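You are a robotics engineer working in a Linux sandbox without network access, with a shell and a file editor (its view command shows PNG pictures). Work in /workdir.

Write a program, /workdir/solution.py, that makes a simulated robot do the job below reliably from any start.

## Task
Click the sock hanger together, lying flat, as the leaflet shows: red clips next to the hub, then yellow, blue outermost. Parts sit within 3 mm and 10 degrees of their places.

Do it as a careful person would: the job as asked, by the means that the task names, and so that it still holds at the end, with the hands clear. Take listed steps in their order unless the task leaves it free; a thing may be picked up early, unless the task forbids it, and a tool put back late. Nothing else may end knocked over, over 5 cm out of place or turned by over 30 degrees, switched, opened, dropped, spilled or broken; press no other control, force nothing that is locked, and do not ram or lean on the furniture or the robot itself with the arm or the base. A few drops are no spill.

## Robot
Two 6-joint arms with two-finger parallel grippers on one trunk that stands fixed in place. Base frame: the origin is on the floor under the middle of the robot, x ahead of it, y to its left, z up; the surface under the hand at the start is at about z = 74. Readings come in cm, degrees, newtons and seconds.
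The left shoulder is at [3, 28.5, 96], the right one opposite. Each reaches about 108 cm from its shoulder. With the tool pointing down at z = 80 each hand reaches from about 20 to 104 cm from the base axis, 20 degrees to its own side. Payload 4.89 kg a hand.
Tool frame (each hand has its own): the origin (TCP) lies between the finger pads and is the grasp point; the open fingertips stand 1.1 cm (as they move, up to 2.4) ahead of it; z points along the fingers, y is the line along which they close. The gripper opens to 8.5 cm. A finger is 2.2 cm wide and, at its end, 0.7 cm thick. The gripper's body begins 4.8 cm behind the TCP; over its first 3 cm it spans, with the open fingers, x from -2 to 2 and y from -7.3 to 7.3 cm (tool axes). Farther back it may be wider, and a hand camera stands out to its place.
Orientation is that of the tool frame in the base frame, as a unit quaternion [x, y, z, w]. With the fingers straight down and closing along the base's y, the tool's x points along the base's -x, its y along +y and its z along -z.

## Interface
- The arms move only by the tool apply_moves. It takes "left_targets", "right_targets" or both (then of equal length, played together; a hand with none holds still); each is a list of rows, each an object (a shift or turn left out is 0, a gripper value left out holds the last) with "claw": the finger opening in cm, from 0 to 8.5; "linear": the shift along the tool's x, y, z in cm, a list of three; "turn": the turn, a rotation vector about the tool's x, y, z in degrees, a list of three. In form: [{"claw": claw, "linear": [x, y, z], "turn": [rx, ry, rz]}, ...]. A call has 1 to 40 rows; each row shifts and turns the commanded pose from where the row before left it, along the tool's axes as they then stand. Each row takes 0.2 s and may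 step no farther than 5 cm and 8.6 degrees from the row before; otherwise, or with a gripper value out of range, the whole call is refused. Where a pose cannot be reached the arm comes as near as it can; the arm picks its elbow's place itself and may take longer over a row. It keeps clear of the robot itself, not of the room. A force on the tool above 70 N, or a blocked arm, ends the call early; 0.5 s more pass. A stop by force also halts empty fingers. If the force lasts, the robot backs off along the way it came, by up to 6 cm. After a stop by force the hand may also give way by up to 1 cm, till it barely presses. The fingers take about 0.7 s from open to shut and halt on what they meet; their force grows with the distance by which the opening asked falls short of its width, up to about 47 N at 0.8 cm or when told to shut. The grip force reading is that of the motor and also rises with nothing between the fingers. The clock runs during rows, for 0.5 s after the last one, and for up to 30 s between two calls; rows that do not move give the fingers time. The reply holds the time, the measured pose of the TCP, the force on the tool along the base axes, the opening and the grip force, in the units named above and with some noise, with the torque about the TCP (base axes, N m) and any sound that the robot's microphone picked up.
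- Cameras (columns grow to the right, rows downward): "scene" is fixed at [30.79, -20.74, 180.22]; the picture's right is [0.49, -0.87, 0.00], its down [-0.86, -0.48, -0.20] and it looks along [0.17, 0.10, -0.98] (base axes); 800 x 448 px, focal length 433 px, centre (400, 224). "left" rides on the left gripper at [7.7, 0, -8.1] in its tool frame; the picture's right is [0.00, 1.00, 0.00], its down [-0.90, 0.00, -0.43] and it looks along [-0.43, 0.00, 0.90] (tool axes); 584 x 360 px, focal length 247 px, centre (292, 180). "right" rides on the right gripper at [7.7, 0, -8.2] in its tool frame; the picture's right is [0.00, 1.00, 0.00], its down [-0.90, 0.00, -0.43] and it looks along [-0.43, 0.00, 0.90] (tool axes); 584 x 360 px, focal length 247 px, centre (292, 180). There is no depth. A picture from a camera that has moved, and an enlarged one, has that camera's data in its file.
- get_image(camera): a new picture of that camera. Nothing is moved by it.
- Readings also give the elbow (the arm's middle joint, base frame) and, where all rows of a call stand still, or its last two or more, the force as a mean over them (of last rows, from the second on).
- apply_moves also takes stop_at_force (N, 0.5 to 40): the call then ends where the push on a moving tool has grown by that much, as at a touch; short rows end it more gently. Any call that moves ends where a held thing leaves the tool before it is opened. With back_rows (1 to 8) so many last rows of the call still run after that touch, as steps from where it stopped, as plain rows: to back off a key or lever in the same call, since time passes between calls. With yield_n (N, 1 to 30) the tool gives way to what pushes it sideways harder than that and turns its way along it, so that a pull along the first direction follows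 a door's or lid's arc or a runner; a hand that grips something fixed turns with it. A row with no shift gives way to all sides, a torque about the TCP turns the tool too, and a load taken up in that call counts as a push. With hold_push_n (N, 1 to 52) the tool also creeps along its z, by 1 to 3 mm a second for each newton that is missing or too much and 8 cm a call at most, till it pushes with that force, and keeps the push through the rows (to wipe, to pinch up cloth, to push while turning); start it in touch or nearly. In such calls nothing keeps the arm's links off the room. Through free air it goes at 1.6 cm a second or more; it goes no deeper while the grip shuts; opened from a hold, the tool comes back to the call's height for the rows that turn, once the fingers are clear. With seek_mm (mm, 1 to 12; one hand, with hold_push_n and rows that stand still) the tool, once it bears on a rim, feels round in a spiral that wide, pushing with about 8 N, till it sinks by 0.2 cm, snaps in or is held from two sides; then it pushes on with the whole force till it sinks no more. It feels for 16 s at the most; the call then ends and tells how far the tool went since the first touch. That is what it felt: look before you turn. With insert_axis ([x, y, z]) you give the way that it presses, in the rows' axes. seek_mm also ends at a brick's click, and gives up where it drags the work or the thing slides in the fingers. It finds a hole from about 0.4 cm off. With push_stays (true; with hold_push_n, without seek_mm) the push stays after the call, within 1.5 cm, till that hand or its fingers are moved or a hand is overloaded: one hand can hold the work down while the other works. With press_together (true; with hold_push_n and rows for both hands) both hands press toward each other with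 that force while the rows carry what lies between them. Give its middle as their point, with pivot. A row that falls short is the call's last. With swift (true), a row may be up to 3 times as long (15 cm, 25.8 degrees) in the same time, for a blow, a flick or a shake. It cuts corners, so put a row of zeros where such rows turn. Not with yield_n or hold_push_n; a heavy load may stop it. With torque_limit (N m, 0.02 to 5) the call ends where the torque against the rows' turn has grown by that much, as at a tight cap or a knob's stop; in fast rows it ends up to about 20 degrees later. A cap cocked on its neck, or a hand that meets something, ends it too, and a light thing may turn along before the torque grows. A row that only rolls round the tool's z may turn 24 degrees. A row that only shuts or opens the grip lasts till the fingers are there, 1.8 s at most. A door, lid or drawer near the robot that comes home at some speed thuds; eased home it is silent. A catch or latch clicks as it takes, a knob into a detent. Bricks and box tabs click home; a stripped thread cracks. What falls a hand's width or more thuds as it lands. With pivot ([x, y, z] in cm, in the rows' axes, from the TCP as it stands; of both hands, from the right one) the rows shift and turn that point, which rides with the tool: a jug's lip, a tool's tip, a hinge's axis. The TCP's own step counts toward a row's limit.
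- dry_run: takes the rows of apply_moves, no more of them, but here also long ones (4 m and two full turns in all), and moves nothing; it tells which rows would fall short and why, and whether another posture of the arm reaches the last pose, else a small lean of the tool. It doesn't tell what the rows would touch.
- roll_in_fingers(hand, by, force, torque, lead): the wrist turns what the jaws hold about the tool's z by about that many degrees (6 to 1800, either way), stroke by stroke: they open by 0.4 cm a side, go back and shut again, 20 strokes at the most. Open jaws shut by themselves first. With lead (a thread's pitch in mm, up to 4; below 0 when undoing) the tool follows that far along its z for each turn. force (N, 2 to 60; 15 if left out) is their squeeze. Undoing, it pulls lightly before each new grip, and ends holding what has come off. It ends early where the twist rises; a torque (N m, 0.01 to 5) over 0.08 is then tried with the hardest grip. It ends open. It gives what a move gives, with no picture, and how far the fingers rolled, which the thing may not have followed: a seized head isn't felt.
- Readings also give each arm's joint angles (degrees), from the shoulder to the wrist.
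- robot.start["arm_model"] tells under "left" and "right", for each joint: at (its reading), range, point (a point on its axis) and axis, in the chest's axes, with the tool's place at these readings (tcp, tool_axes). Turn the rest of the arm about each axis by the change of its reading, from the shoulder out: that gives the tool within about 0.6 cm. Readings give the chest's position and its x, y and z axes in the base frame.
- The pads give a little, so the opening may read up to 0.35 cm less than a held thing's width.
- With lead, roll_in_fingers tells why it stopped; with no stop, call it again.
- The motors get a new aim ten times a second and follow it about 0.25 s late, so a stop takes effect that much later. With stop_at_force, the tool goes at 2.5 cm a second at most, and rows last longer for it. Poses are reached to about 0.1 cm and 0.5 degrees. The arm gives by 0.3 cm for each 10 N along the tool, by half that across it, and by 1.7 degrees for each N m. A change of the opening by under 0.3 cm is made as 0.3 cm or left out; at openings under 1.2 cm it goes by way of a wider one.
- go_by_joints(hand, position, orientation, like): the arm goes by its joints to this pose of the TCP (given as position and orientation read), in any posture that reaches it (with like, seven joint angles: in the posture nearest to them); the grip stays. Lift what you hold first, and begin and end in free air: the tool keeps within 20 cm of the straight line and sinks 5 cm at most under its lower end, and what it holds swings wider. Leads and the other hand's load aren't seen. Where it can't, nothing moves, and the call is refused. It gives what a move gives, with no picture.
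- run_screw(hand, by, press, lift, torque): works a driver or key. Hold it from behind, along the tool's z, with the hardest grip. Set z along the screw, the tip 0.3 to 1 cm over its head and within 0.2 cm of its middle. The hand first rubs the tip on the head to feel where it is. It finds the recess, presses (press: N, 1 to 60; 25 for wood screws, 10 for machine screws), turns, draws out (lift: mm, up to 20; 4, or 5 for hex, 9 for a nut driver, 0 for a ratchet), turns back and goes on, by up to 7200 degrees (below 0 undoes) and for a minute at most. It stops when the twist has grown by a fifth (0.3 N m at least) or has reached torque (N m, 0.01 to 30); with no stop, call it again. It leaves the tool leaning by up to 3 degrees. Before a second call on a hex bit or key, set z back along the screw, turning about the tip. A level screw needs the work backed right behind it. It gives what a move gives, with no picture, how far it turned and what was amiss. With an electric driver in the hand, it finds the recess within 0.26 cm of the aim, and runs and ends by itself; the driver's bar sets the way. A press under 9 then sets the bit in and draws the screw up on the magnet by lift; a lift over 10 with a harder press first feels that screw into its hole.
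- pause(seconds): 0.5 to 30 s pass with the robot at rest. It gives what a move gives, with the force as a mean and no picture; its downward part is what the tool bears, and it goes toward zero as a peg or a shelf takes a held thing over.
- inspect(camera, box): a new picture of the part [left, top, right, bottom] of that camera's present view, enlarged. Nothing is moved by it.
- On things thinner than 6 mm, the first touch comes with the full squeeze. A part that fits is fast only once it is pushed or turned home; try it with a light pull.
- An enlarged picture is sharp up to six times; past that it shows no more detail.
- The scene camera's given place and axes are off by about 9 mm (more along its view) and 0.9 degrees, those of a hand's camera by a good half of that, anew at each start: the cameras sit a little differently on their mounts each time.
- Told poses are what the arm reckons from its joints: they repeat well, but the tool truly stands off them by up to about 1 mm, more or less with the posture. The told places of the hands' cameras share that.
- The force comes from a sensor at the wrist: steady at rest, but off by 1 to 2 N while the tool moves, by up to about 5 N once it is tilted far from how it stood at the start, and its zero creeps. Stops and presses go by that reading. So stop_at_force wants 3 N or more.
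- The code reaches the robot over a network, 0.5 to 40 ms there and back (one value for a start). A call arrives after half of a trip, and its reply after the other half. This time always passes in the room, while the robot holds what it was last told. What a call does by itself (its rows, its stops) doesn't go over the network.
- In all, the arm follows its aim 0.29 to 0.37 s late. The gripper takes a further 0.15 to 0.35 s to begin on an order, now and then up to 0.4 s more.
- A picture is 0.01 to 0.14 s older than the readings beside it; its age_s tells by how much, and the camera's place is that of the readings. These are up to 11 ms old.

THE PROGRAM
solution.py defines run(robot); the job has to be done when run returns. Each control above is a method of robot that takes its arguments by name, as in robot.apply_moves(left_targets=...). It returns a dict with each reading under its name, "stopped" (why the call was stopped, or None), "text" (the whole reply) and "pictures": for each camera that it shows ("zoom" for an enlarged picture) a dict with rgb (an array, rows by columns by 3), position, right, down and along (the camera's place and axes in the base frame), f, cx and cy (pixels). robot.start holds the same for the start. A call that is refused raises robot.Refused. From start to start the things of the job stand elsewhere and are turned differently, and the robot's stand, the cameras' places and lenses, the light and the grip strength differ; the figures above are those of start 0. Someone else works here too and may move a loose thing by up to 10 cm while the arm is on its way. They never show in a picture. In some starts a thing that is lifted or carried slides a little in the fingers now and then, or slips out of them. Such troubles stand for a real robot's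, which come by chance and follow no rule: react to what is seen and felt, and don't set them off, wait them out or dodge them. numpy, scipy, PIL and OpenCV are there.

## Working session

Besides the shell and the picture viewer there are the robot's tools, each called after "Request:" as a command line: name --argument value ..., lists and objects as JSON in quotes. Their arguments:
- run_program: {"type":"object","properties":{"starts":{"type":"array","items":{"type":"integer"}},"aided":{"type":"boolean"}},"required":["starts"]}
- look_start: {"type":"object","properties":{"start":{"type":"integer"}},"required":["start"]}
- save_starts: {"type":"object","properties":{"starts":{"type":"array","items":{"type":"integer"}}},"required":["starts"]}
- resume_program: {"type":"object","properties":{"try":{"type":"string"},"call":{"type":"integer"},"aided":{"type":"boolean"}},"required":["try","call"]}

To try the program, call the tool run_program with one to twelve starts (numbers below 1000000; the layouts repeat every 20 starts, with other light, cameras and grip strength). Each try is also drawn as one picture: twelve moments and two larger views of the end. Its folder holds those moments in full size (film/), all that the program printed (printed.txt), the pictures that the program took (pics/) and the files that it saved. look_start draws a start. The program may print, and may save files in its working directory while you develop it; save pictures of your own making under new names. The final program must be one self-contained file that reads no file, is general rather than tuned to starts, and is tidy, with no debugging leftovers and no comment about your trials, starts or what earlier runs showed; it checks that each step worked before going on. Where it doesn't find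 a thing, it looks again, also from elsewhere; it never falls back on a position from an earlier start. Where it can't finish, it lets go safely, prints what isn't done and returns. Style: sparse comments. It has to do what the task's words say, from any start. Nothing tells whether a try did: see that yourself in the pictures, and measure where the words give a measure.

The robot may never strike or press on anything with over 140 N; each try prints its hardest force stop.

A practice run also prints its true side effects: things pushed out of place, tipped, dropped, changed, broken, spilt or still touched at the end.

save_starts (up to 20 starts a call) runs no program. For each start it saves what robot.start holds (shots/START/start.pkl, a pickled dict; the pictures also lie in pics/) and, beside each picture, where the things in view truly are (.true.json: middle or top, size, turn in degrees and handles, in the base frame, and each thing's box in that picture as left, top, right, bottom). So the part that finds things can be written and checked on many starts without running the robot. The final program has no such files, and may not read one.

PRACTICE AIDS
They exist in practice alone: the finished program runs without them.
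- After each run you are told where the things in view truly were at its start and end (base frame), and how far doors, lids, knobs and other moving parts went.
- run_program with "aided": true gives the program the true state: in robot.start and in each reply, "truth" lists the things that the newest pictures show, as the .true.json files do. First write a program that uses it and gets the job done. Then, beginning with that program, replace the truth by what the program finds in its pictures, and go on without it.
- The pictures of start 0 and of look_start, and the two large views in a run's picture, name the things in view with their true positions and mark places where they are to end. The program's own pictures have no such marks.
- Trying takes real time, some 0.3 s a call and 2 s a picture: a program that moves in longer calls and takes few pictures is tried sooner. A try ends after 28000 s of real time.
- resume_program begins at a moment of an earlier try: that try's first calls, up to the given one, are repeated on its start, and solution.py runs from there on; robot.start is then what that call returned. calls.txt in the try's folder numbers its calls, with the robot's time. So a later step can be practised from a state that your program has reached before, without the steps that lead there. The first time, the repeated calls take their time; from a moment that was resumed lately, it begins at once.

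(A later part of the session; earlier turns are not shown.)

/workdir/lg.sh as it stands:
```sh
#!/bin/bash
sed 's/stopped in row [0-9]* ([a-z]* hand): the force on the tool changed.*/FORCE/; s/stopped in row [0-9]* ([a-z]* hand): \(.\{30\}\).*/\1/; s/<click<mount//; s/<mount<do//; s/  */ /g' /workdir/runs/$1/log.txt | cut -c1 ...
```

```bash
cd /workdir && W=170 ./lg.sh 014_start27 | sed -n '461,540p' | grep -v 'recognise clip score 0.[0-4]'; echo; W=170 ./lg.sh 014_start22 | sed -n '380,490p' | grep -v 'recognise clip score 0.[0-4]' | tail -60
```

```text
SABOTAGE dropped yellow clip of the left arm at 0.91
 t546 r let_go<keep_hold<thread [47.91 14.21 79.93] yaw -12 miss [0. 0. 0.] F [-0.7 0.1 0.2] w 2.88 
 t548 r move<let_go<keep_hold [47.97 14.19 85.96] yaw -12 miss [ 0.06 -0.02 0.03] F [-0.7 0. -0.1] w 2.88 
>>> Trying again: the yellow clip of the left arm slipped out
 t554 r move<travel<park [ 44.94 -49.92 106.07] yaw -0 miss [-0.06 0.08 0.11] F [-0.7 0.5 0.1] w 2.88 
 t559 l move<travel<search [42.3 14.66 90.15] yaw 0 miss [-0.12 -0.08 0.12] F [ 0. -0.7 0.5] w 8.53 
 ov204 recognise clip score 0.65 n 246 moved [-0.22 -0.98 1.23 | -2.0 -0.8 3.7] at [47.6 13.85 75.56] yaw -96.3 tilt 2.2
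 ov205 recognise clip score 0.65 n 246 moved [-0.22 -0.98 1.23 | -2.0 -0.8 3.7] at [47.6 13.85 75.56] yaw -96.3 tilt 2.2
 ov206 recognise clip score 0.60 n 246 moved [-0.22 -1.12 1.18 | 1.1 -0.9 3.4] at [47.54 13.86 75.5 ] yaw -96.5 tilt 8.9
 ov207 recognise clip score 0.89 n 224 moved [-0.27 -0.80 0.76 | 3.2 2.6 3.6] at [47.72 13.88 76.15] yaw -96.2 tilt 13.4
 ov210 recognise clip score 0.58 n 292 moved [-0.05 -0.86 0.65 | 2.7 13.0 2.9] at [47.66 13.69 76.16] yaw -97.3 tilt 14.2
 ov211 recognise clip score 0.68 n 230 moved [-0.73 -1.01 1.35 | 5.0 -9.5 5.2] at [47.61 14.06 76.15] yaw -95.7 tilt 12.0
 ov213 recognise clip score 0.77 n 245 moved [-0.38 -0.86 0.53 | 2.1 -11.9 4.1] at [47.7 13.99 76.19] yaw -95.6 tilt 14.9
 ov214 recognise clip score 0.51 n 202 moved [1.01 -5.78 0.76 | -176.4 6.4 -1.1] at [42.87 14.65 76.24] yaw 87.6 tilt 89.2
 ov215 recognise clip score 0.52 n 195 moved [0.27 -6.06 0.76 | -174.3 28.4 -1.3] at [42.68 14.68 76.67] yaw 92.0 tilt 89.2
 ov216 recognise clip score 0.61 n 185 moved [1.77 -5.76 0.85 | -173.9 -37.5 7.5] at [42.64 14.78 76.83] yaw 67.5 tilt 94.9
 ov217 recognise clip score 0.56 n 196 moved [-0.16 -1.35 0.14 | -3.4 -1.0 -6.4] at [47.27 14.13 75.39] yaw -103.0 tilt 89.2
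 ov218 recognise clip score 0.58 n 208 moved [0.34 -0.94 0.13 | -3.3 -1.4 -0.3] at [47.59 14.09 75.18] yaw -106.8 tilt 89.2
 ov219 recognise clip score 0.57 n 185 moved [-1.42 -5.63 1.03 | 170.5 -35.0 3.3] at [42.7 14.04 76.5 ] yaw 99.4 tilt 92.0
 ov220 recognise clip score 0.61 n 243 moved [0.24 -1.03 -1.20 | -2.7 2.4 -3.9] at [47.55 13.88 76.68] yaw 163.6 tilt 176.4
 ov222 recognise clip score 0.90 n 219 moved [0.20 -0.89 -1.11 | -6.6 2.3 -3.5] at [47.37 13.88 77.62] yaw 93.7 tilt 163.3
 t564 l move<travel<pick [43.62 14.24 84.4 ] yaw -6 miss [-0.02 -0.02 0.11] F [-0.7 -0.6 0.4] w 3.2 
 ov223 measure clip score 0.39 n 167 moved [0.05 0.38 0.00 | 0.0 0.0 -7.3] at [46.98 13.9 74.53] yaw 86.3 tilt 0.0
 ov224 measure clip score 0.39 n 148 moved [-0.03 0.07 0.00 | 0.0 -0.0 -6.2] at [47.3 13.84 74.03] yaw 87.4 tilt 0.0
 ov225 measure clip score 0.88 n 221 moved [0.03 0.00 -0.05 | 0.1 0.2 0.3] at [47.36 13.9 77.67] yaw 95.3 tilt 163.3
 t566 l move<pick<click [43.1 14.32 80.23] yaw -6 miss [0.01 0.02 0.06] F [0. 0. 0.3] w 3.2 
 t568 l feel<pick<click [43.63 14.33 78.42] yaw -6 miss [-0. 0.03 0.07] F [-0.9 -0.4 0.3] w 3.2 
 t570 l grip<pick<click [43.67 14.35 78.49] yaw -7 miss [0.04 0.05 0.14] F [-0.4 -0.3 -0.1] w 0.0 the force on the tool passed i
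 ov226 pick held clip score 0.38 n 29 moved [-0.27 1.32 -0.22 | -26.8 0.5 2.5]
 t572 l let_go<pick<click [43.66 14.35 78.49] yaw -7 miss [-0.01 0. 0. ] F [-0.1 -0.4 0.4] w 2.81 
 t574 l move<let_go<pick [43.64 14.33 84.5 ] yaw -7 miss [-0.03 -0.02 0.01] F [-0.3 0. -0.1] w 2.81 
 ov227 measure clip score 0.44 n 151 moved [-1.15 0.33 0.00 | -0.0 0.0 -1.4] at [47.14 12.73 74.53] yaw 93.9 tilt 0.0
 ov228 measure clip score 0.36 n 154 moved [-1.12 0.46 -0.00 | 0.0 0.0 -2.8] at [47.01 12.75 74.03] yaw 92.5 tilt 0.0
 ov229 measure clip score 0.87 n 206 moved [-0.81 0.35 0.34 | 1.7 -5.2 -8.7] at [47.7 13.06 77.42] yaw 48.7 tilt 164.3
>>> Trying again: the fingers did not get the yellow clip of the left arm
 t581 l move<travel<pick [43.96 13.07 84.25] yaw -179 miss [-0.02 -0.02 0.03] F [-0.2 0.1 0.1] w 3.2 
 ov230 measure clip score 0.28 n 85 moved [1.61 0.27 0.00 | 0.0 0.0 -0.9] at [48.56 14.44 74.53] yaw 47.9 tilt 0.0
 ov231 measure clip score 0.26 n 85 moved [1.49 0.19 0.00 | 0.0 0.0 -4.1] at [48.54 14.31 74.03] yaw 44.7 tilt 0.0
 ov232 measure clip score 0.66 n 222 moved [0.01 -0.03 0.05 | -0.6 0.5 -1.5] at [47.69 13.06 77.37] yaw 52.2 tilt 163.9
>>> Trying again: the yellow clip of the left arm is not where it was
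 t589 l move<travel<search [41.92 12.9 90.01] yaw 0 miss [ 0.04 0.01 -0.02] F [-0.7 0.2 -0.2] w 8.5 
 ov233 recognise clip score 0.65 n 246 moved [-0.26 -0.80 1.34 | 2.6 0.2 2.3] at [48.02 13.01 75.66] yaw -87.6 tilt 2.6
 ov234 recognise clip score 0.65 n 246 moved [-0.26 -0.80 1.34 | 2.6 0.2 2.3] at [48.02 13.01 75.66] yaw -87.6 tilt 2.6
 ov235 recognise clip score 0.57 n 230 moved [-0.27 -1.07 0.99 | -2.0 0.5 2.4] at [47.79 13.02 75.29] yaw -87.6 tilt 11.9
 ov236 recognise clip score 0.81 n 247 moved [-0.20 -0.84 0.61 | 0.0 -2.9 2.6] at [47.94 12.95 75.99] yaw -87.6 tilt 10.5
 ov238 recognise clip score 0.53 n 253 moved [-0.13 -0.72 0.42 | -2.7 12.4 2.2] at [48.03 12.82 74.91] yaw -87.6 tilt 15.0
 ov239 recognise clip score 0.82 n 207 moved [-0.15 -0.73 0.34 | 3.9 9.7 1.5] at [48.1 12.81 75.86] yaw -88.7 tilt 17.1
 ov241 recognise clip score 0.54 n 253 moved [-0.35 -1.06 0.62 | -3.2 -17.4 2.0] at [47.76 13.06 75.31] yaw -87.7 tilt 13.1
 ov242 recognise clip score 0.60 n 259 moved [-0.40 -0.97 0.47 | -2.3 -12.3 2.1] at [47.82 13.16 76.13] yaw -86.9 tilt 11.0
 ov243 recognise clip score 0.52 n 184 moved [-0.65 -0.12 -1.38 | 1.9 -3.2 -2.7] at [48.7 10.79 74.58] yaw -90.8 tilt 93.3
 ov244 recognise clip score 0.58 n 210 moved [-0.13 -1.28 0.58 | 2.7 -0.0 5.3] at [47.5 12.75 75.45] yaw -72.1 tilt 89.4
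 ov245 recognise clip score 0.53 n 185 moved [2.15 -6.11 1.03 | 174.4 42.3 -5.9] at [42.39 13.2 77.14] yaw 72.0 tilt 93.8
 ov248 recognise clip score 0.53 n 216 moved [-1.58 -5.72 0.81 | 173.4 -37.2 -0.5] at [42.87 12.52 76.65] yaw 106.9 tilt 89.6
 ov249 recognise clip score 0.64 n 244 moved [0.25 -0.87 -1.39 | -2.4 0.3 -2.3] at [47.95 13. 76.88] yaw 106.3 tilt 177.5
 ov250 recognise clip score 0.52 n 243 moved [0.26 -0.59 -0.72 | 0.7 -4.5 -2.2] at [48.42 13.01 76.43] yaw 134.2 tilt 168.5
 ov251 recognise clip score 0.93 n 220 moved [0.27 -0.84 -0.96 | -3.9 -1.6 -2.7] at [47.68 13.02 77.48] yaw 75.1 tilt 166.0
 t594 l move<travel<pick [44.01 12.88 84.36] yaw 3 miss [ 0.04 -0.02 0.03] F [-0.8 0.2 0.7] w 3.24 
 ov252 measure clip score 0.25 n 173 moved [-0.37 1.01 0.00 | 0.0 0.0 3.8] at [46.62 12.92 74.53] yaw 78.9 tilt 0.0
 ov253 measure clip score 0.31 n 158 moved [-0.26 0.62 0.00 | -0.0 0.0 3.4] at [47.01 12.93 74.03] yaw 78.5 tilt 0.0
 ov254 measure clip score 0.91 n 221 moved [0.00 -0.01 -0.00 | -0.3 -0.9 -0.2] at [47.67 13.02 77.48] yaw 68.1 tilt 165.5
 t596 l move<pick<click [43.48 12.98 80.09] yaw 3 miss [-0.01 -0.01 -0.06] F [-0.5 -0.2 0.5] w 3.24 
 t598 l feel<pick<click [43.95 12.88 78.31] yaw 3 miss [-0.01 -0.03 -0. ] F [-0.8 0. 0.2] w 3.24 
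 t600 l grip<pick<click [43.95 12.88 78.3 ] yaw 3 miss [-0.01 -0.03 -0.01] F [-0.9 0.2 0.4] w 0.0 the force on the tool passed i
 ov255 pick held clip score 0.00 n 0 moved [-0.01 1.83 -2.40 | -30.0 -0.2 -0.0]
 t602 l let_go<pick<click [43.95 12.88 78.31] yaw 3 miss [0. 0. 0.01] F [-0.9 0. 0.2] w 2.81 
 t604 l move<let_go<pick [43.98 12.86 84.33] yaw 3 miss [ 0.03 -0.02 0.03] F [-0.8 -0.2 0.2] w 2.81 
 ov256 measure clip score 0.51 n 133 moved [0.51 -0.60 0.00 | -0.0 -0.0 9.3] at [48.42 13.27 74.53] yaw 77.4 tilt 0.0
 ov257 measure clip score 0.30 n 151 moved [-0.84 -0.40 -0.00 | 0.0 -0.0 -7.1] at [47.73 12.09 74.03] yaw 61.0 tilt 0.0
 ov258 measure clip score 0.27 n 206 moved [-0.27 0.90 0.22 | -0.5 1.4 -0.3] at [48.61 12.79 77.5 ] yaw 79.4 tilt 165.3
>>> Trying again: the yellow clip of the left arm is not where it was
 t606 l move<travel<search [41.8 12.87 90.02] yaw 0 miss [-0.04 0.03 -0.01] F [-0.7 -0.4 0.4] w 8.53 
 ov259 recognise clip score 0.92 n 306 moved [0.23 -0.49 0.64 | 8.1 -2.5 -3.6] at [49.76 12.83 74.96] yaw -103.6 tilt 8.5

 t457 r press [39.45 15.03 77.13] yaw 12 miss [0.02 0.05 0.72] F [-0.7 -0.3 15.4] w 1.79 
 t458 r press [39.41 14.99 77.13] yaw 12 miss [-0.02 0.01 0.97] F [-1.1 -3. 22.3] w 1.79 
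 t459 r press [39.42 14.98 77.02] yaw 12 miss [-0.01 0. 1.11] F [-3. -3.2 25.3] w 1.79 ['heard: snap']
 t461 r let_go [39.42 14.97 77.02] yaw 12 miss [ 0. -0.01 0. ] F [ 0.2 -0.4 0.1] w 2.8 
 t463 r move<let_go<click [39.35 14.91 81.9 ] yaw 12 miss [-0.07 -0.07 -1.12] F [-0.4 -0.3 -0.9] w 2.8 
 ov175 on_seat clip score 0.97 n 201 moved [-0.02 0.09 0.04 | 1.2 -0.2 0.0] at [39.98 15.15 74.03] yaw -78.0 tilt 1.2
 ov176 on_seat left arm score 0.91 n 162 moved [-0.03 0.04 0.00 | -0.0 0.1 -0.1] at [41.76 10.42 73.99] yaw -78.1 tilt 0.1
 CHECK red clip of the left arm True
MOUNTED red clip of the left arm real 601
 t467 r move<travel<pick [ 42.82 -18.48 83.33] yaw -2 miss [ 0.02 0.03 -0.03] F [ 0. 0.2 -0.3] w 3.19 
 ov177 measure clip score 0.98 n 223 moved [0.20 -0.48 0.01 | -0.1 0.0 -0.4] at [ 42.81 -18.72 74.5 ] yaw -92.8 tilt 0.1
 ov178 measure clip score 0.56 n 223 moved [0.21 -0.22 0.00 | -0.0 -0.0 -0.9] at [ 43.07 -18.74 73.99] yaw -93.4 tilt 0.0
 t469 r move<pick<click [ 42.26 -18.68 79.4 ] yaw -3 miss [-0.05 0.01 -0.02] F [ 0. -0.2 0.1] w 3.19 
 t472 r feel<pick<click [ 42.31 -18.65 77.46] yaw -3 miss [-0. 0.04 -0.06] F [-0.4 -0.1 -0.2] w 3.19 
 t473 r grip<pick<click [ 42.31 -18.65 77.47] yaw -3 miss [-0. 0.04 -0.05] F [-0.4 0. 0.1] w 1.79 
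 ov179 pick held clip score 0.99 n 159 moved [-0.09 -0.02 0.00 | 0.1 -0.0 0.5]
 t476 r move<thread<click [ 45.49 -10.21 80.19] yaw 7 miss [ 0.05 0.08 -0.09] F [-0.4 -0.5 -0.2] w 1.79 
 t478 r grip<thread<click [ 45.49 -10.21 80.19] yaw 7 miss [ 0.03 0.05 -0.06] F [-0.3 -0.5 -0.3] w 2.63 
SABOTAGE dropped yellow clip of the right arm at 0.73
 t479 r let_go<keep_hold<thread [ 45.49 -10.21 80.19] yaw 7 miss [0. 0. 0.] F [ 0.1 -0.4 -0.3] w 2.63 
 t481 r move<let_go<keep_hold [ 45.44 -10.28 86.28] yaw 7 miss [-0.05 -0.07 0.09] F [-0.3 -0.1 -0.5] w 2.63 
>>> Trying again: the yellow clip of the right arm slipped out
 t483 r move<travel<search [ 39.88 -10.55 89.93] yaw 0 miss [-0.04 -0.02 -0.06] F [ 0.2 0. -0.1] w 8.51 
 ov190 recognise clip score 0.66 n 184 moved [-0.96 -5.29 1.36 | 174.8 -17.2 -6.2] at [ 46.59 -11.98 74.23] yaw -62.8 tilt 94.5
 ov191 recognise clip score 0.63 n 290 moved [-1.74 -5.09 1.20 | 172.7 -32.7 -0.3] at [ 46.61 -11.8 74.49] yaw -62.8 tilt 90.3
 ov192 recognise clip score 0.60 n 290 moved [0.49 -5.68 1.00 | 177.5 18.8 -0.3] at [ 46.89 -11.49 75.54] yaw -73.6 tilt 90.3
 ov193 recognise clip score 0.77 n 280 moved [-0.01 -5.84 1.24 | -177.7 -2.3 0.1] at [ 46.62 -10.44 75.2 ] yaw -73.8 tilt 89.9
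 ov194 recognise clip score 0.77 n 279 moved [1.12 -5.68 1.24 | -176.8 -18.0 0.4] at [ 46.62 -10.44 75.2 ] yaw -74.0 tilt 89.9
 ov195 recognise clip score 0.72 n 284 moved [-0.45 -5.56 1.32 | -177.4 19.3 0.5] at [ 46.37 -10.45 75.52] yaw -69.0 tilt 89.6
 ov211 recognise clip score 0.55 n 150 moved [-0.70 -0.24 -1.47 | 7.9 -1.9 -16.3] at [ 41.51 -14.78 75.31] yaw -119.2 tilt 94.3
 t492 r move<travel<pick [ 44.03 -11.92 84.14] yaw 17 miss [ 0.02 -0.05 0.02] F [-0.1 -0.1 0.1] w 2.55 
 ov237 measure clip score 0.31 n 246 moved [0.36 -0.34 -0.00 | 0.0 -0.0 2.1] at [ 46.39 -10.87 74.49] yaw -71.9 tilt 0.0
 ov238 measure clip score 0.19 n 246 moved [0.91 0.55 -0.00 | 0.0 -0.0 0.4] at [ 47.4 -11.16 73.99] yaw -73.6 tilt 0.0
 ov239 measure clip score 0.86 n 164 moved [0.02 -0.01 0.06 | -0.4 0.4 -1.2] at [ 46.63 -10.49 75.17] yaw -74.8 tilt 90.3
 t494 r move<pick<click [ 44.18 -11.95 80.05] yaw 18 miss [-0.01 -0.03 0. ] F [-0.1 -0.5 0. ] w 2.55 
 t496 r feel<pick<click [ 44.13 -11.99 78.13] yaw 18 miss [ 0.03 -0.05 -0.02] F [-0.3 -0.3 -0.1] w 2.55 
 t498 r grip<pick<click [ 44.13 -11.87 78.41] yaw 18 miss [0.03 0.07 0.26] F [-1.9 1.6 6.6] w 0.0 
 ov240 pick held clip score 0.39 n 66 moved [0.91 0.99 0.00 | -0.3 0.0 6.3]
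 t500 r let_go<pick<click [ 44.13 -11.88 78.42] yaw 18 miss [ 0. -0.01 0.01] F [ 0. -0.3 -0.3] w 2.21 
 t502 r move<let_go<pick [ 44.16 -11.95 84.11] yaw 18 miss [ 0.03 -0.08 -0.3 ] F [-0.3 -0.2 -0.3] w 2.21 
 ov241 measure clip score 0.30 n 246 moved [0.63 -0.19 -0.00 | 0.0 -0.0 4.1] at [ 46.61 -11.15 74.49] yaw -70.7 tilt 0.0
 ov242 measure clip score 0.28 n 246 moved [0.03 0.04 -0.00 | -0.0 -0.0 4.1] at [ 46.67 -10.51 73.99] yaw -70.7 tilt 0.0
 ov243 measure clip score 0.89 n 207 moved [-0.00 0.05 -0.23 | -1.1 -1.8 1.1] at [ 46.6 -10.26 75.18] yaw -72.6 tilt 88.6
>>> Trying again: the fingers did not get the yellow clip of the right arm
 t505 r move<travel<pick [ 43.99 -11.74 83.91] yaw 19 miss [-0.03 -0.05 -0.21] F [ 0. -0.4 -0.1] w 2.6 
 ov244 measure clip score 0.29 n 239 moved [0.85 -0.43 0.00 | 0.0 0.0 1.7] at [ 46.45 -11.19 74.49] yaw -70.8 tilt 0.0
 ov245 measure clip score 0.26 n 246 moved [0.82 0.01 -0.00 | -0.0 0.0 1.6] at [ 46.85 -11.04 73.99] yaw -71.0 tilt 0.0
 ov246 measure clip score 0.87 n 207 moved [0.01 -0.04 -0.01 | 0.0 -0.6 -1.0] at [ 46.56 -10.26 75.17] yaw -73.7 tilt 88.0
 t507 r move<pick<click [ 44.15 -11.61 79.97] yaw 19 miss [ 0.06 -0.05 -0.09] F [-0.3 -0.1 -0.2] w 2.6 
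 t509 r feel<pick<click [ 44.03 -11.68 78.13] yaw 19 miss [ 0.01 -0.03 -0.04] F [-0.4 -0.1 0. ] w 2.6 
 t511 r grip<pick<click [ 44. -11.64 78.23] yaw 19 miss [-0.02 0.01 0.06] F [-1.1 -0.3 1.2] w 0.0 the force on the tool passed i
 ov247 pick held clip score 0.87 n 54 moved [-0.11 0.28 -0.19 | -1.5 -0.5 3.9]
 t512 r let_go<pick<click [ 44.01 -11.64 78.23] yaw 19 miss [0.01 0. 0. ] F [-0.4 -0.2 -0.3] w 2.21 
 t514 r move<let_go<pick [ 44.02 -11.66 84.25] yaw 19 miss [ 0.02 -0.02 0.02] F [-0.7 -0.4 -0.4] w 2.21 
 ov248 measure clip score 0.15 n 246 moved [0.40 0.93 -0.00 | -0.0 -0.0 3.9] at [ 47.56 -10.38 74.49] yaw -69.7 tilt 0.0
 ov249 measure clip score 0.19 n 246 moved [0.44 0.52 -0.00 | 0.0 0.0 3.8] at [ 47.18 -10.53 73.99] yaw -69.8 tilt 0.0
 ov250 measure clip score 0.86 n 207 moved [-0.05 0.18 -0.36 | -2.9 -0.8 0.6] at [46.61 -9.86 75.2 ] yaw -70.3 tilt 87.3
>>> Trying again: the fingers did not get the yellow clip of the right arm
 t516 r move<travel<pick [ 44.17 -11.39 84.22] yaw 22 miss [ 0.06 -0.04 0.04] F [ 0. -0.3 -0.6] w 2.6 
 ov251 measure clip score 0.27 n 246 moved [0.82 -0.06 -0.00 | -0.0 0.0 2.5] at [ 46.83 -10.65 74.49] yaw -67.8 tilt 0.0
```

```bash
cd /workdir && W=160 ./lg.sh 014_start15 | awk '/SABOTAGE dropped yellow clip of the left/{f=1} f' | grep -v -E 'recognise clip score 0.[0-6]|measure clip score 0.[0-5]|let_go' | head -52; echo ======; W=160 ./lg.sh 014_start24 | awk '/SABOTAGE dropped yellow clip of the left/{f=1} f' | grep -v -E 'recognise clip score 0.[0-6]|measure clip score 0.[0-5]|let_go|move<pick|travel' | head -70
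```

```text
SABOTAGE dropped yellow clip of the left arm at 0.06
>>> Trying again: the yellow clip of the left arm slipped out
 t553 r move<travel<search [ 40.57 -34.53 89.97] yaw 0 miss [-0.03 -0.04 -0.01] F [-0.4 0. 0.1] w 8.53 
 ov496 recognise clip score 0.98 n 246 moved [-0.22 0.00 0.23 | 0.0 -0.1 4.1] at [ 47.33 -34.28 74.51] yaw -85.9 tilt 0.1
 t556 r move<travel<pick [ 46.9 -34.37 83.55] yaw 4 miss [ 0.07 -0.05 0.02] F [-0.4 0.1 0.1] w 3.17 
 ov497 measure clip score 1.00 n 223 moved [-0.01 -0.03 0.00 | -0.0 -0.0 -0.0] at [ 47.3 -34.27 74.48] yaw -85.9 tilt 0.0
 ov498 measure clip score 0.64 n 223 moved [-0.02 0.21 0.00 | 0.0 0.0 0.5] at [ 47.54 -34.25 73.98] yaw -85.3 tilt 0.0
 t558 r move<pick<click [ 46.8 -34.38 79.37] yaw 4 miss [-0. -0.07 -0.03] F [-0.1 0. 0.6] w 3.17 
 t561 r feel<pick<click [ 46.9 -34.38 77.98] yaw 4 miss [ 0.1 -0.07 0.48] F [ 0.1 -0.6 2.9] w 3.17 FORCE
 ov499 measure clip score 1.00 n 224 moved [-0.00 0.03 0.01 | -0.0 0.0 0.0] at [ 47.33 -34.27 74.49] yaw -85.9 tilt 0.0
 ov500 measure clip score 0.62 n 223 moved [-0.00 0.27 0.00 | 0.0 -0.0 -0.6] at [ 47.57 -34.26 73.98] yaw -86.5 tilt 0.0
>>> Trying again: the fingers did not get the yellow clip of the left arm
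 t567 r move<travel<pick [ 43.86 -34.48 83.36] yaw 4 miss [-0.08 0.03 0.05] F [0. 0.2 0.8] w 3.17 
 ov501 measure clip score 1.00 n 246 moved [-0.00 0.01 0.02 | 0.1 -0.0 0.1] at [ 47.34 -34.27 74.49] yaw -85.9 tilt 0.1
 ov502 measure clip score 0.60 n 246 moved [-0.01 0.35 0.00 | 0.0 0.0 0.6] at [ 47.68 -34.23 73.98] yaw -85.3 tilt 0.0
 t569 r move<pick<click [ 43.88 -34.48 79.23] yaw 4 miss [-0.07 0.03 0.02] F [0.2 0.2 0.4] w 3.17 
 t571 r feel<pick<click [ 43.87 -34.47 78.03] yaw 4 miss [-0.08 0.04 0.72] F [-0.5 0. 1.2] w 3.17 FORCE
 ov503 measure clip score 1.00 n 246 moved [0.01 0.01 0.02 | 0.1 -0.0 -0.0] at [ 47.35 -34.28 74.49] yaw -85.9 tilt 0.1
 ov504 measure clip score 0.61 n 246 moved [0.00 0.34 0.00 | 0.0 0.0 0.5] at [ 47.68 -34.25 73.98] yaw -85.3 tilt 0.1
>>> Trying again: the fingers did not get the yellow clip of the left arm
 t582 r move<travel<pick [ 43.94 -34.47 83.27] yaw -176 miss [-0.02 0.05 -0.04] F [-0.9 -0.1 0.8] w 3.17 
 ov505 measure clip score 0.91 n 242 moved [0.01 -0.07 0.01 | 0.0 0.0 -0.1] at [ 47.28 -34.3 74.48] yaw -85.9 tilt 0.0
 t585 r move<pick<click [ 43.78 -34.47 79.25] yaw -176 miss [-0.11 0.07 0.05] F [-0.2 -0.5 0.8] w 3.17 
 t587 r feel<pick<click [ 43.86 -34.5 78.02] yaw -176 miss [-0.03 0.04 0.72] F [ 0.2 -0.2 2. ] w 3.17 FORCE
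 ov507 measure clip score 0.92 n 241 moved [0.01 0.03 0.00 | 0.1 -0.0 0.0] at [ 47.31 -34.3 74.48] yaw -85.9 tilt 0.1
>>> Trying again: the fingers did not get the yellow clip of the left arm
 t598 r move<travel<pick [ 46.82 -34.26 83.46] yaw 4 miss [ 0.01 0.08 -0.04] F [-0.3 0.5 0.8] w 3.17 
 ov509 measure clip score 0.99 n 223 moved [-0.02 0.02 0.01 | 0.0 -0.0 0.0] at [ 47.33 -34.28 74.49] yaw -85.9 tilt 0.0
 ov510 measure clip score 0.61 n 223 moved [-0.03 0.27 0.00 | 0.0 0.0 0.6] at [ 47.58 -34.25 73.98] yaw -85.3 tilt 0.0
 t600 r move<pick<click [ 46.82 -34.31 79.42] yaw 4 miss [-0.01 0.01 0.01] F [-0.3 0.3 0.5] w 3.17 
 t602 r feel<pick<click [ 46.88 -34.3 78. ] yaw 4 miss [0.05 0.02 0.49] F [ 0.3 -0.4 2.7] w 3.17 FORCE
 ov511 measure clip score 1.00 n 223 moved [-0.02 0.02 0.01 | 0.0 -0.0 -0.0] at [ 47.35 -34.26 74.49] yaw -85.9 tilt 0.0
 ov512 measure clip score 0.60 n 224 moved [-0.02 0.26 0.00 | 0.0 -0.0 -0.6] at [ 47.59 -34.25 73.98] yaw -86.5 tilt 0.0
>>> Trying again: the fingers did not get the yellow clip of the left arm
 t609 r move<travel<pick [ 43.95 -34.43 83.29] yaw 4 miss [-0.01 0.07 -0.02] F [-0.4 -0.4 0.5] w 3.17 
 ov513 measure clip score 1.00 n 246 moved [0.02 -0.02 0.02 | 0.2 -0.0 0.0] at [ 47.33 -34.28 74.5 ] yaw -85.9 tilt 0.2
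 ov514 measure clip score 0.61 n 246 moved [0.01 0.33 0.00 | -0.0 0.0 0.7] at [ 47.68 -34.25 73.98] yaw -85.2 tilt 0.0
 t611 r move<draw_clear<pick [ 44.22 -34.47 79.04] yaw 4 miss [-0.04 0.03 -0.02] F [-0.7 0. 0.4] w 0.0 
 t612 r feel<draw_clear<pick [ 44.23 -34.48 78.08] yaw 4 miss [-0.03 0.02 2.02] F [-0.4 0.2 1.2] w 0.0 FORCE
 t616 r draw_clear<pick<click [ 43.76 -37.36 77.63] yaw 4 miss [ 0.05 0.07 -0.45] F [-0.6 -0.4 0.3] w 0.0 
 t617 r move<draw_clear<pick [ 43.72 -37.36 83.63] yaw 4 miss [-0.04 0. 0. ] F [-0.4 -0.3 0.1] w 0.0 
>>> Trying again: the yellow clip of the left arm had to be drawn clear
 t620 r move<travel<search [ 41.2 -34.6 89.93] yaw 0 miss [-0.06 -0.1 -0.05] F [-0.8 -0.1 0.5] w 8.53 
 ov515 recognise clip score 0.97 n 247 moved [-0.16 -0.00 0.24 | -0.1 -0.1 3.9] at [ 47.32 -34.34 74.52] yaw -86.1 tilt 0.1
 t623 r move<travel<pick [ 46.82 -34.4 83.55] yaw 4 miss [-0. -0.03 0.01] F [-0.8 -0.3 0.7] w 3.2 
 ov516 measure clip score 1.00 n 223 moved [-0.04 0.02 0.01 | 0.0 -0.0 -0.0] at [ 47.33 -34.3 74.48] yaw -86.1 tilt 0.0
 ov517 measure clip score 0.64 n 223 moved [-0.05 0.26 0.00 | 0.0 0.0 0.5] at [ 47.58 -34.27 73.98] yaw -85.6 tilt 0.0
 t625 r move<pick<click [ 46.81 -34.29 79.41] yaw 4 miss [-0.02 0.04 0.01] F [-0.7 -0.7 0.8] w 3.2 
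 t627 r feel<pick<click [ 46.88 -34.3 77.99] yaw 4 miss [0.05 0.03 0.49] F [ 0.2 -1. 2.5] w 3.2 FORCE
 ov518 measure clip score 1.00 n 223 moved [0.02 -0.02 0.01 | 0.0 0.0 -0.0] at [ 47.32 -34.31 74.49] yaw -86.1 tilt 0.0
 ov519 measure clip score 0.61 n 223 moved [0.02 0.22 0.00 | 0.1 -0.0 -0.6] at [ 47.56 -34.3 73.98] yaw -86.7 tilt 0.1
>>> Trying again: the fingers did not get the yellow clip of the left arm
======
SABOTAGE dropped yellow clip of the left arm at 0.17
>>> Trying again: the yellow clip of the left arm slipped out
 ov411 recognise clip score 0.83 n 183 moved [-0.63 -5.93 1.42 | 173.4 -1.4 -2.3] at [ 59.97 -10.19 75.79] yaw -102.6 tilt 88.4
 ov413 recognise clip score 0.83 n 183 moved [-0.82 -5.82 1.42 | 172.7 -16.6 -3.1] at [ 59.96 -10.19 75.81] yaw -102.5 tilt 88.5
 ov419 measure clip score 0.90 n 183 moved [0.40 0.12 -0.15 | -0.2 1.3 -0.5] at [ 60.12 -10.08 75.38] yaw -102.8 tilt 89.8
 t588 r feel<pick<click [ 57.09 -10.01 78.2 ] yaw -13 miss [ 0.04 -0.06 0. ] F [0. 0.6 0.9] w 2.6 
 t590 r grip<pick<click [57.09 -9.94 78.38] yaw -13 miss [0.04 0.01 0.18] F [0.2 1.3 4.3] w 0.0 
 ov420 pick held clip score 0.39 n 38 moved [0.51 1.81 0.23 | 1.3 1.1 17.2]
 ov423 measure clip score 0.89 n 184 moved [0.31 -0.14 -0.14 | -2.2 -1.4 -4.0] at [60.02 -9.92 75.08] yaw -104.7 tilt 88.4
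>>> Trying again: the fingers did not get the yellow clip of the left arm
 ov426 measure clip score 0.84 n 185 moved [-0.45 0.24 -0.04 | 0.0 1.8 5.4] at [60.29 -9.92 75.51] yaw -99.3 tilt 90.2
 t605 r feel<pick<click [57.02 -9.98 78.15] yaw 169 miss [-0.13 -0.07 -0.09] F [0.3 0.4 1.1] w 2.6 
 t607 r grip<pick<click [57.08 -9.93 78.39] yaw 169 miss [-0.07 -0.02 0.15] F [-0.1 1.8 4.8] w 0.0 
 ov427 pick held clip score 0.56 n 112 moved [1.69 -0.58 0.21 | -0.3 -1.5 -1.6]
 ov430 measure clip score 0.89 n 195 moved [-0.16 0.02 -0.14 | -1.1 -0.2 4.5] at [60.33 -9.79 75.67] yaw -93.6 tilt 90.0
>>> Trying again: the fingers did not get the yellow clip of the left arm
 ov433 measure clip score 0.84 n 206 moved [0.12 -0.33 0.06 | 0.0 -0.3 -3.1] at [60.01 -9.79 75.51] yaw -96.7 tilt 89.7
 t623 r feel<pick<click [56.79 -9.84 78.05] yaw -10 miss [-0.01 -0.03 -0.12] F [0. 0.3 0.6] w 2.6 
 t625 r grip<pick<click [56.79 -9.84 78.03] yaw -10 miss [-0.01 -0.03 -0.14] F [-0.3 0.5 0.8] w 1.2 
 ov434 pick held clip score 0.70 n 81 moved [0.55 0.08 0.03 | -0.7 0.2 -4.8]
 t627 r move<carry<put_down [56.67 -9.28 81.25] yaw -9 miss [ 4.44 -15.11 0.87] F [0.3 0.3 0.3] w 0.0 the held thing left the tool; 
>>> Trying again: the yellow clip of the left arm slipped out
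 ov435 recognise clip score 0.81 n 231 moved [-0.20 0.47 -0.16 | 1.3 1.9 3.4] at [ 60.77 -11.42 74.09] yaw -96.6 tilt 2.3
 ov436 recognise clip score 0.81 n 231 moved [-0.20 0.47 -0.16 | 1.3 1.9 3.4] at [ 60.77 -11.42 74.09] yaw -96.6 tilt 2.3
 ov437 recognise clip score 0.76 n 230 moved [-0.19 0.43 -0.30 | 5.3 2.0 3.3] at [ 60.54 -11.39 73.7 ] yaw -96.9 tilt 5.2
 ov451 recognise clip score 0.89 n 243 moved [0.15 0.43 0.28 | 0.3 0.8 -3.2] at [ 60.72 -11.46 75.13] yaw -62.8 tilt 179.2
 ov452 recognise clip score 0.90 n 228 moved [0.14 0.41 0.30 | -9.4 0.8 -3.3] at [ 60.7 -11.46 75.18] yaw -42.5 tilt 178.8
 ov456 measure clip score 0.95 n 243 moved [0.03 0.01 0.03 | 0.1 -1.6 -0.2] at [ 60.73 -11.44 75.11] yaw -145.8 tilt 179.1
 t642 r feel<pick<click [ 57.39 -11.08 77.39] yaw -6 miss [ 0.02 -0.05 0.54] F [0.5 0.3 1.6] w 3.25 FORCE
 ov459 measure clip score 0.94 n 243 moved [-0.01 0.01 -0.03 | 0.0 0.1 -0.0] at [ 60.74 -11.45 75.14] yaw -153.0 tilt 179.2
>>> Trying again: the fingers did not get the yellow clip of the left arm
 ov462 measure clip score 0.89 n 238 moved [0.02 -0.02 0.01 | -0.3 1.0 0.1] at [ 60.71 -11.42 75.13] yaw -85.6 tilt 179.7
 t658 r feel<pick<click [ 57.28 -10.98 77.4 ] yaw 173 miss [-0.06 0.06 0.55] F [0.3 0.2 2.2] w 3.25 FORCE
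 ov465 measure clip score 0.86 n 238 moved [-0.02 -0.00 0.02 | -0.0 0.2 0.0] at [ 60.71 -11.44 75.11] yaw -93.0 tilt 179.5
>>> Trying again: the fingers did not get the yellow clip of the left arm
 ov467 measure clip score 0.72 n 246 moved [-0.00 0.02 0.01 | 0.0 -0.0 -3.6] at [ 60.73 -11.44 73.96] yaw -96.6 tilt 0.0
 ov468 measure clip score 0.95 n 243 moved [0.00 0.01 -0.02 | 0.3 -1.3 -0.1] at [ 60.72 -11.44 75.13] yaw -146.0 tilt 179.2
 t674 r feel<pick<click [ 57.35 -11.01 77.4 ] yaw -7 miss [-0. 0.02 0.53] F [-0.4 0.7 2.7] w 3.25 FORCE
 ov471 measure clip score 0.95 n 243 moved [0.00 0.01 0.04 | -0.1 -0.0 -0.0] at [ 60.72 -11.44 75.09] yaw -134.2 tilt 179.2
>>> Trying again: the fingers did not get the yellow clip of the left arm
 ov474 measure clip score 0.88 n 238 moved [0.02 0.01 -0.03 | -0.4 1.1 0.1] at [ 60.73 -11.42 75.12] yaw -135.1 tilt 179.6
 t690 r feel<pick<click [ 57.31 -11.05 77.41] yaw 173 miss [-0.04 -0.02 0.58] F [0.3 0.8 1.7] w 3.25 FORCE
 ov477 measure clip score 0.88 n 238 moved [-0.00 -0.01 -0.02 | 0.1 0.3 -0.0] at [ 60.72 -11.42 75.13] yaw -94.8 tilt 179.4
>>> Trying again: the fingers did not get the yellow clip of the left arm
 ov479 measure clip score 0.69 n 246 moved [0.03 0.03 0.00 | 0.1 -0.0 -1.9] at [ 60.75 -11.45 73.96] yaw -96.7 tilt 0.1
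 ov480 measure clip score 0.93 n 243 moved [-0.02 0.02 0.02 | 0.2 -1.4 -0.1] at [ 60.74 -11.45 75.11] yaw -125.8 tilt 179.1
 t703 r move<draw_clear<pick [ 57.68 -11.15 78.52] yaw -7 miss [-0. -0.05 -0.03] F [0.1 0.6 0.5] w 0.0 
 t705 r feel<draw_clear<pick [ 57.71 -11.11 77.6 ] yaw -7 miss [ 0.03 -0.01 2.05] F [0.4 0.2 0.9] w 0.0 FORCE
 t708 r draw_clear<pick<click [58.28 -8.21 77.57] yaw -7 miss [ 0.05 -0.05 -0.03] F [-0.1 -0.8 3.3] w 0.0 
 t710 r move<draw_clear<pick [58.25 -8.2 83.44] yaw -7 miss [-0.03 0.01 -0.13] F [0.4 0.3 0.1] w 0.0 
>>> Trying again: the yellow clip of the left arm had to be drawn clear
 ov497 recognise clip score 0.90 n 305 moved [0.29 0.27 0.40 | -0.5 -0.1 -3.2] at [61.34 -8.55 75.02] yaw 61.7 tilt 179.5
 ov498 recognise clip score 0.89 n 305 moved [0.28 0.29 0.46 | -10.2 -0.3 -3.2] at [61.33 -8.55 75.04] yaw 63.0 tilt 179.7
 ov499 recognise clip score 0.76 n 306 moved [0.25 0.04 1.47 | 7.1 0.4 -2.6] at [61.22 -8.56 75.16] yaw 85.8 tilt 177.1
 ov502 measure clip score 0.96 n 241 moved [0.01 -0.09 -0.10 | 0.8 -0.4 -0.2] at [61.26 -8.53 75.12] yaw -161.3 tilt 179.4
 t721 r feel<pick<click [57.92 -8.08 76.76] yaw -7 miss [ 0.03 0.04 -0.09] F [0. 0.5 0.4] w 3.19 
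 t723 r grip<pick<click [57.92 -8.09 76.76] yaw -7 miss [ 0.03 0.03 -0.09] F [-0.2 0.8 1. ] w 1.79 
 ov503 pick held clip score 0.86 n 187 moved [-0.02 0.03 -0.00 | 0.0 -0.0 0.0]
 t727 r move<carry<put_down [73.34 2.98 82.43] yaw 30 miss [ 0. -0.03 -0.13] F [ 4.1 -0.3 0.8] w 1.79 
 t732 r feel<put_down<put_aside [73.33 2.96 77.85] yaw 30 miss [-0.01 -0.04 0.03] F [4.3 0.2 1.2] w 1.79 
>>> Trying again: the yellow clip of the left arm needs another grip
 ov520 recognise clip score 0.85 n 305 moved [-0.02 0.40 0.36 | -0.4 0.2 -1.4] at [74.52 8.22 75.08] yaw 162.4 tilt 179.5
 ov521 recognise clip score 0.84 n 305 moved [-0.02 0.42 0.41 | -10.2 0.0 -1.3] at [74.51 8.22 75.1 ] yaw -176.3 tilt 179.8
 ov525 measure clip score 0.91 n 241 moved [0.02 -0.04 -0.07 | 0.4 -0.2 0.0] at [74.48 8.21 75.15] yaw 80.4 tilt 179.9
 t759 l feel<pick<click [71.54 6.45 76.8 ] yaw 31 miss [-0.04 0.01 -0.07] F [ 0.4 -0.2 1.1] w 3.16 
 t761 l grip<pick<click [71.53 6.45 76.81] yaw 31 miss [-0.05 0.01 -0.06] F [ 0.2 -0.1 1.2] w 1.79 
 ov526 pick held clip score 0.82 n 191 moved [0.10 0.01 -0.00 | -0.3 0.0 -0.1]
 t765 l move<carry<put_down [52.25 8.23 82.49] yaw -15 miss [-0.04 -0.06 -0.09] F [ 0.3 -2.2 -1.8] w 1.79 
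 t770 l feel<put_down<put_aside [52.26 8.4 77.77] yaw -15 miss [-0.02 0.13 -0.08] F [ 0.1 -1.9 -1.5] w 1.79 
>>> Trying again: the yellow clip of the left arm needs another grip
```

```bash
cd /workdir && for r in 012_start7 012_start9 012_start6; do echo $r; cat runs/$r/printed.txt; done; grep -c 'left the tool' runs/01[124]*/log.txt | grep -v ':0'; for r in 014_start6 014_start7 014_start9; do echo $r; W=170 ./lg.sh $r | grep -B3 'left the tool\|the held thing' | grep -v '^--' | grep -v ov; done; W=160 ./lg.sh 014_start6 | grep -B28 'did not click'
```

```text
012_start7
Trying again: the right arm is not where it was
The hanger is clicked together.
012_start9
The hanger is clicked together.
012_start6
The hanger is clicked together.
runs/011_start8/log.txt:1
runs/012_start14/log.txt:1
runs/012_start15/log.txt:1
runs/014_start19/log.txt:1
runs/014_start21/log.txt:1
runs/014_start24/log.txt:3
runs/014_start27/log.txt:1
runs/014_start7/log.txt:1
runs/014_start9/log.txt:1
014_start6
014_start7
 t198 l feel<pick<click [51.34 41.2 77.46] yaw -3 miss [-0.02 0.01 -0.04] F [-0.3 0.3 0.8] w 3.6 
 t200 l grip<pick<click [51.34 41.2 77.46] yaw -3 miss [-0.02 0.01 -0.04] F [-0.1 0. 0.9] w 2.21 
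014_start9
 t221 l feel<pick<click [67.51 37.69 77.46] yaw 12 miss [ 0.08 -0.01 -0. ] F [-0.9 -0.1 0.4] w 3.61 
 t223 l grip<pick<click [67.51 37.69 77.46] yaw 12 miss [ 0.08 -0.01 -0. ] F [-1.1 -0.3 0.3] w 2.2 
 t368 r move<carry<thread [60. -4.28 80.03] yaw -26 miss [-0.05 0.04 -0.06] F [ 0.5 0.4 -0.4] w 1.82 
 ov159 thread held clip score 0.95 n 189 moved [0.00 -0.01 0.00 | 0.0 0.0 0.0]
 ov160 thread right arm score 0.86 n 160 moved [0.04 0.05 -0.00 | -0.1 0.1 0.3] at [59.65 -3.45 74.03] yaw -115.7 tilt 0.2
 t370 r move<thread<thread [53.67 -6.09 80.13] yaw -26 miss [0.01 0.05 0.06] F [ 0.7 0.4 -0.1] w 1.82 
 t373 r feel<thread<thread [53.67 -6.08 76.97] yaw -26 miss [0.01 0.05 0.44] F [-0.5 -0.3 0.9] w 1.82 FORCE
 THREAD True above seat [-0.03 -0.02 0.14 | 0.1 -0.1 -0.4]
 t375 r let_go [53.67 -6.08 76.97] yaw -26 miss [0. 0. 0.] F [-0.4 -0.3 0. ] w 2.87 
 t377 r move<let_go<click [53.67 -6.07 82.99] yaw -26 miss [0. 0.01 0.02] F [-0.4 -0.9 -1.5] w 2.87 
 ov161 on_seat clip score 1.00 n 234 moved [-0.02 -0.00 0.21 | 1.2 0.2 -0.4] at [56.77 -7.59 74.19] yaw -116.1 tilt 1.3
 ov162 on_seat right arm score 0.90 n 96 moved [-0.01 0.02 0.00 | 0.0 -0.1 -0.5] at [59.67 -3.45 73.98] yaw -116.3 tilt 0.1
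 CHECK red clip of the right arm True
 t379 r move<travel<click [56.71 -7.59 78.93] yaw -26 miss [ 0.02 -0.02 -0.02] F [ 0.1 0.1 -0.2] w 0.0 
 t381 r feel [56.76 -7.59 77.8 ] yaw -26 miss [ 0.07 -0.02 0.35] F [0.3 0. 1.1] w 0.0 FORCE
 t382 r press [56.76 -7.59 77.79] yaw -26 miss [0. 0. 0.24] F [-1.2 -0.6 7.2] w 0.0 
 t383 r press [56.76 -7.59 77.78] yaw -26 miss [0. 0. 0.48] F [-2.3 -1.4 11.9] w 0.0 
 t384 r press [56.77 -7.58 77.78] yaw -26 miss [0.01 0.01 0.73] F [-4. -1.6 16.8] w 0.0 
 t385 r press [56.77 -7.57 77.77] yaw -26 miss [0.01 0.02 0.97] F [-5.9 -2.5 23.5] w 0.0 
 t386 r press [56.78 -7.57 77.77] yaw -26 miss [0.02 0.02 1.22] F [-6.7 -1. 28.3] w 0.0 
 t387 r press [56.78 -7.57 77.76] yaw -26 miss [0.02 0.02 1.46] F [-9.2 -2. 35.1] w 0.0 
 t388 r press [56.78 -7.56 77.76] yaw -26 miss [0.02 0.03 1.71] F [-7.7 -2.8 39.2] w 0.0 
 t388 r press [56.79 -7.56 77.75] yaw -26 miss [0.03 0.03 1.95] F [-9.8 -3.6 46. ] w 0.0 
 t389 r press [56.8 -7.55 77.75] yaw -26 miss [0.04 0.04 2.2 ] F [-10.8 -4.1 50.9] w 0.0 
 t390 r press [56.81 -7.54 77.76] yaw -26 miss [0.05 0.05 2.46] F [-12.9 -5.1 58.1] w 0.0 
 t392 r move [56.67 -7.56 82.74] yaw -26 miss [-0.02 0.01 -0.01] F [ 0.1 0. -1.1] w 0.0 
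 t394 r grip [56.67 -7.56 82.74] yaw -26 miss [-0.02 0.01 -0.01] F [-0.2 -0.4 -1.1] w 5.97 
 ov163 on_seat clip score 1.00 n 211 moved [-0.05 0.10 0.17 | 2.0 -0.2 0.6] at [56.85 -7.58 74.15] yaw -115.7 tilt 2.0
 ov164 on_seat right arm score 0.90 n 184 moved [-0.04 0.05 -0.00 | -0.1 -0.0 -0.2] at [59.73 -3.44 73.97] yaw -116.4 tilt 0.1
 CHECK red clip of the right arm True
>>> Trying again: the red clip of the right arm did not click
```

```bash
cd /workdir && for s in 15 19 21 1 2; do echo == $s; W=160 ./lg.sh 014_start$s | awk '/ measure /{split($0,a," "); sc=$0; sub(/.*score /,"",sc); sub(/ .*/,"",sc); if(sc>=0.7) last=$0} /feel<put_down<put_aside/{print "BEFORE",last; print $0; want=1; last=""} /move<pick/{if(want){print "AFTER",last; want=0}}' | sed 's/moved \[[^]]*\]//'; done
```

```text
== 15
BEFORE  ov270 measure left arm score 0.90 n 279  at [47.52 15.27 73.94] yaw -49.5 tilt 11.9
 t268 l feel<put_down<put_aside [53.9 8.41 76.97] yaw -134 miss [ 0.01 -0.02 1.57] F [0.3 0.1 0.6] w 2.2 FORCE
AFTER  ov312 measure left arm score 0.95 n 294  at [52.87 7.49 73.96] yaw -134.4 tilt 0.0
== 19
BEFORE  ov183 measure clip score 0.96 n 238  at [ 70.66 -17.33 75.72] yaw 122.2 tilt 179.5
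 t467 r feel<put_down<put_aside [71.94 -3.08 77.91] yaw 29 miss [ 0.03 -0.04 0.05] F [ 0.8 1.5 -0.7] w 1.8 
AFTER  ov244 measure clip score 0.95 n 244  at [73.14 1.37 75.07] yaw -25.2 tilt 179.3
BEFORE  ov244 measure clip score 0.95 n 244  at [73.14 1.37 75.07] yaw -25.2 tilt 179.3
 t508 l feel<put_down<put_aside [74.87 5.26 77.99] yaw -15 miss [0.05 0.05 0.1 ] F [-5. -2.1 -2.1] w 1.8 
AFTER  ov267 measure clip score 0.87 n 241  at [79. 7.17 75.12] yaw -30.1 tilt 179.6
BEFORE  ov267 measure clip score 0.87 n 241  at [79. 7.17 75.12] yaw -30.1 tilt 179.6
 t535 l feel<put_down<put_aside [74.81 5.39 77.85] yaw -15 miss [ 0.04 0.07 -0.02] F [-4.8 -2. -2.1] w 1.8 
AFTER  ov328 measure clip score 0.83 n 178  at [78.22 7.05 75.05] yaw -96.6 tilt 90.8
BEFORE  ov335 measure clip score 0.89 n 178  at [78.19 6.76 75.03] yaw -98.1 tilt 90.7
 t576 l feel<put_down<put_aside [72.17 3.94 77.22] yaw -15 miss [-0.04 0.07 1.6 ] F [-3.3 -1.2 -0.5] w 1.21 FORCE
AFTER  ov340 measure clip score 0.89 n 222  at [75.75 4.81 73.98] yaw -109.0 tilt 0.8
== 21
BEFORE  ov247 measure clip score 0.94 n 238  at [54.58 19.84 75.2 ] yaw 156.1 tilt 179.3
 t685 l feel<put_down<put_aside [52.1 -2.03 77.88] yaw -15 miss [-0.06 0.07 -0.04] F [-0.6 -1.2 0. ] w 1.78 
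AFTER  ov289 measure clip score 0.86 n 175  at [5.589e+01 6.000e-02 7.522e+01] yaw -98.2 tilt 90.2
BEFORE  ov376 measure clip score 0.94 n 240  at [55.1 -1.01 75.19] yaw -114.2 tilt 179.5
 t896 r feel<put_down<put_aside [50.87 -4.65 77.99] yaw 31 miss [ 0.02 -0.05 0.04] F [-2.2 -0.9 -0.1] w 1.78 
AFTER  ov399 measure clip score 0.94 n 238  at [52.4 0.14 75.18] yaw -167.9 tilt 179.3
BEFORE  ov399 measure clip score 0.94 n 238  at [52.4 0.14 75.18] yaw -167.9 tilt 179.3
 t934 l feel<put_down<put_aside [55.26 -5.51 77.89] yaw -30 miss [ 0.04 0.1 -0.01] F [-0.4 -1.3 0.5] w 1.78 
AFTER  ov422 measure clip score 0.94 n 238  at [60.29 -3.81 75.2 ] yaw -104.1 tilt 179.9
BEFORE  ov422 measure clip score 0.94 n 238  at [60.29 -3.81 75.2 ] yaw -104.1 tilt 179.9
 t971 r feel<put_down<put_aside [50.71 -4.57 77.86] yaw 30 miss [-0.1 0.05 -0.07] F [-1.8 -1. -0.5] w 1.78 
AFTER  ov445 measure clip score 0.91 n 182  at [52.92 -1.18 75.14] yaw -58.9 tilt 90.0
BEFORE  ov445 measure clip score 0.91 n 182  at [52.92 -1.18 75.14] yaw -58.9 tilt 90.0
 t998 r feel<put_down<put_aside [51.31 -5.85 77.28] yaw 30 miss [0.03 0.05 1.56] F [-1.4 0.1 0.9] w 1.19 FORCE
AFTER  ov449 measure clip score 0.99 n 223  at [53.21 -2.99 74.03] yaw -60.7 tilt 0.1
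== 1
BEFORE  ov032 measure right arm score 0.98 n 344  at [55.02 31.62 74.55] yaw -6.6 tilt 0.0
 t129 l feel<put_down<put_aside [53.94 0.19 77.88] yaw -30 miss [-0.05 -0.06 -0.06] F [3.3 0.2 2.2] w 2.2 
AFTER  ov085 measure right arm score 0.93 n 371  at [50.67 -2.49 73.99] yaw -29.0 tilt 0.1
BEFORE  ov092 measure left arm score 0.77 n 286  at [70.77 35.25 74.06] yaw -6.4 tilt 0.1
 t206 l feel<put_down<put_aside [60.73 13.03 77.83] yaw 142 miss [ 0.03 0.03 -0.11] F [ 0.2 1. -2.7] w 2.2 
AFTER  ov112 measure left arm score 0.94 n 371  at [61.92 16.98 74.05] yaw 142.4 tilt 0.1
BEFORE  ov141 measure clip score 0.89 n 222  at [ 71.53 -38.67 74.58] yaw -95.3 tilt 1.2
 t363 r feel<put_down<put_aside [55.48 0.26 77.91] yaw 31 miss [ 0.03 -0.09 0.01] F [1.6 1.3 0.2] w 1.8 
AFTER  ov145 measure clip score 0.98 n 223  at [55.28 3.39 74.05] yaw -67.1 tilt 0.1
BEFORE  ov158 measure clip score 0.94 n 223  at [ 58.6 -37.44 74.51] yaw -95.4 tilt 0.2
 t463 r feel<put_down<put_aside [54. -5.75 78.04] yaw 30 miss [ 0.02 -0.01 0.1 ] F [2. 1.2 0.1] w 1.8 
AFTER  ov163 measure clip score 0.96 n 223  at [53.41 -2.03 74. ] yaw -60.6 tilt 0.0
== 2
BEFORE  ov031 measure right arm score 0.91 n 371  at [37.91 40.31 74.05] yaw 1.8 tilt 1.1
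 t123 l feel<put_down<put_aside [38.88 9.21 77.9 ] yaw -29 miss [-0.1 -0.12 -0.04] F [-1.9 0.8 0.7] w 2.18 
AFTER  ov036 measure right arm score 0.93 n 371  at [35.56 6.62 74.03] yaw -31.3 tilt 0.0
BEFORE  ov043 measure left arm score 0.77 n 297  at [52.81 46.18 74.04] yaw 2.1 tilt 0.2
 t176 l feel<put_down<put_aside [60.11 20.92 77.92] yaw -15 miss [ 0.02 -0.11 -0.02] F [-3. 1. 0.5] w 2.18 
AFTER  ov048 measure left arm score 0.91 n 293  at [60.25 16.47 74.03] yaw -18.1 tilt 0.0
BEFORE  ov068 measure clip score 0.96 n 222  at [ 55.8 -19.41 74.52] yaw -92.8 tilt 0.0
 t290 r feel<put_down<put_aside [48.24 -3.72 77.98] yaw 30 miss [-0.02 0.06 0.08] F [ 1.3 -1. -1.4] w 1.81 
AFTER  ov073 measure clip score 1.00 n 223  at [50.12 -5.81 74.01] yaw -53.9 tilt 0.1
BEFORE  ov100 measure clip score 0.96 n 222  at [ 55.53 -24.6 74.51] yaw -92.8 tilt 0.0
 t428 r feel<put_down<put_aside [40.51 -3.66 78.13] yaw 30 miss [-0.02 0.01 0.15] F [ 1.6 -1. -0.7] w 1.81 
AFTER  ov123 measure clip score 0.96 n 223  at [42.8 -5.12 74.01] yaw -47.6 tilt 0.1
```

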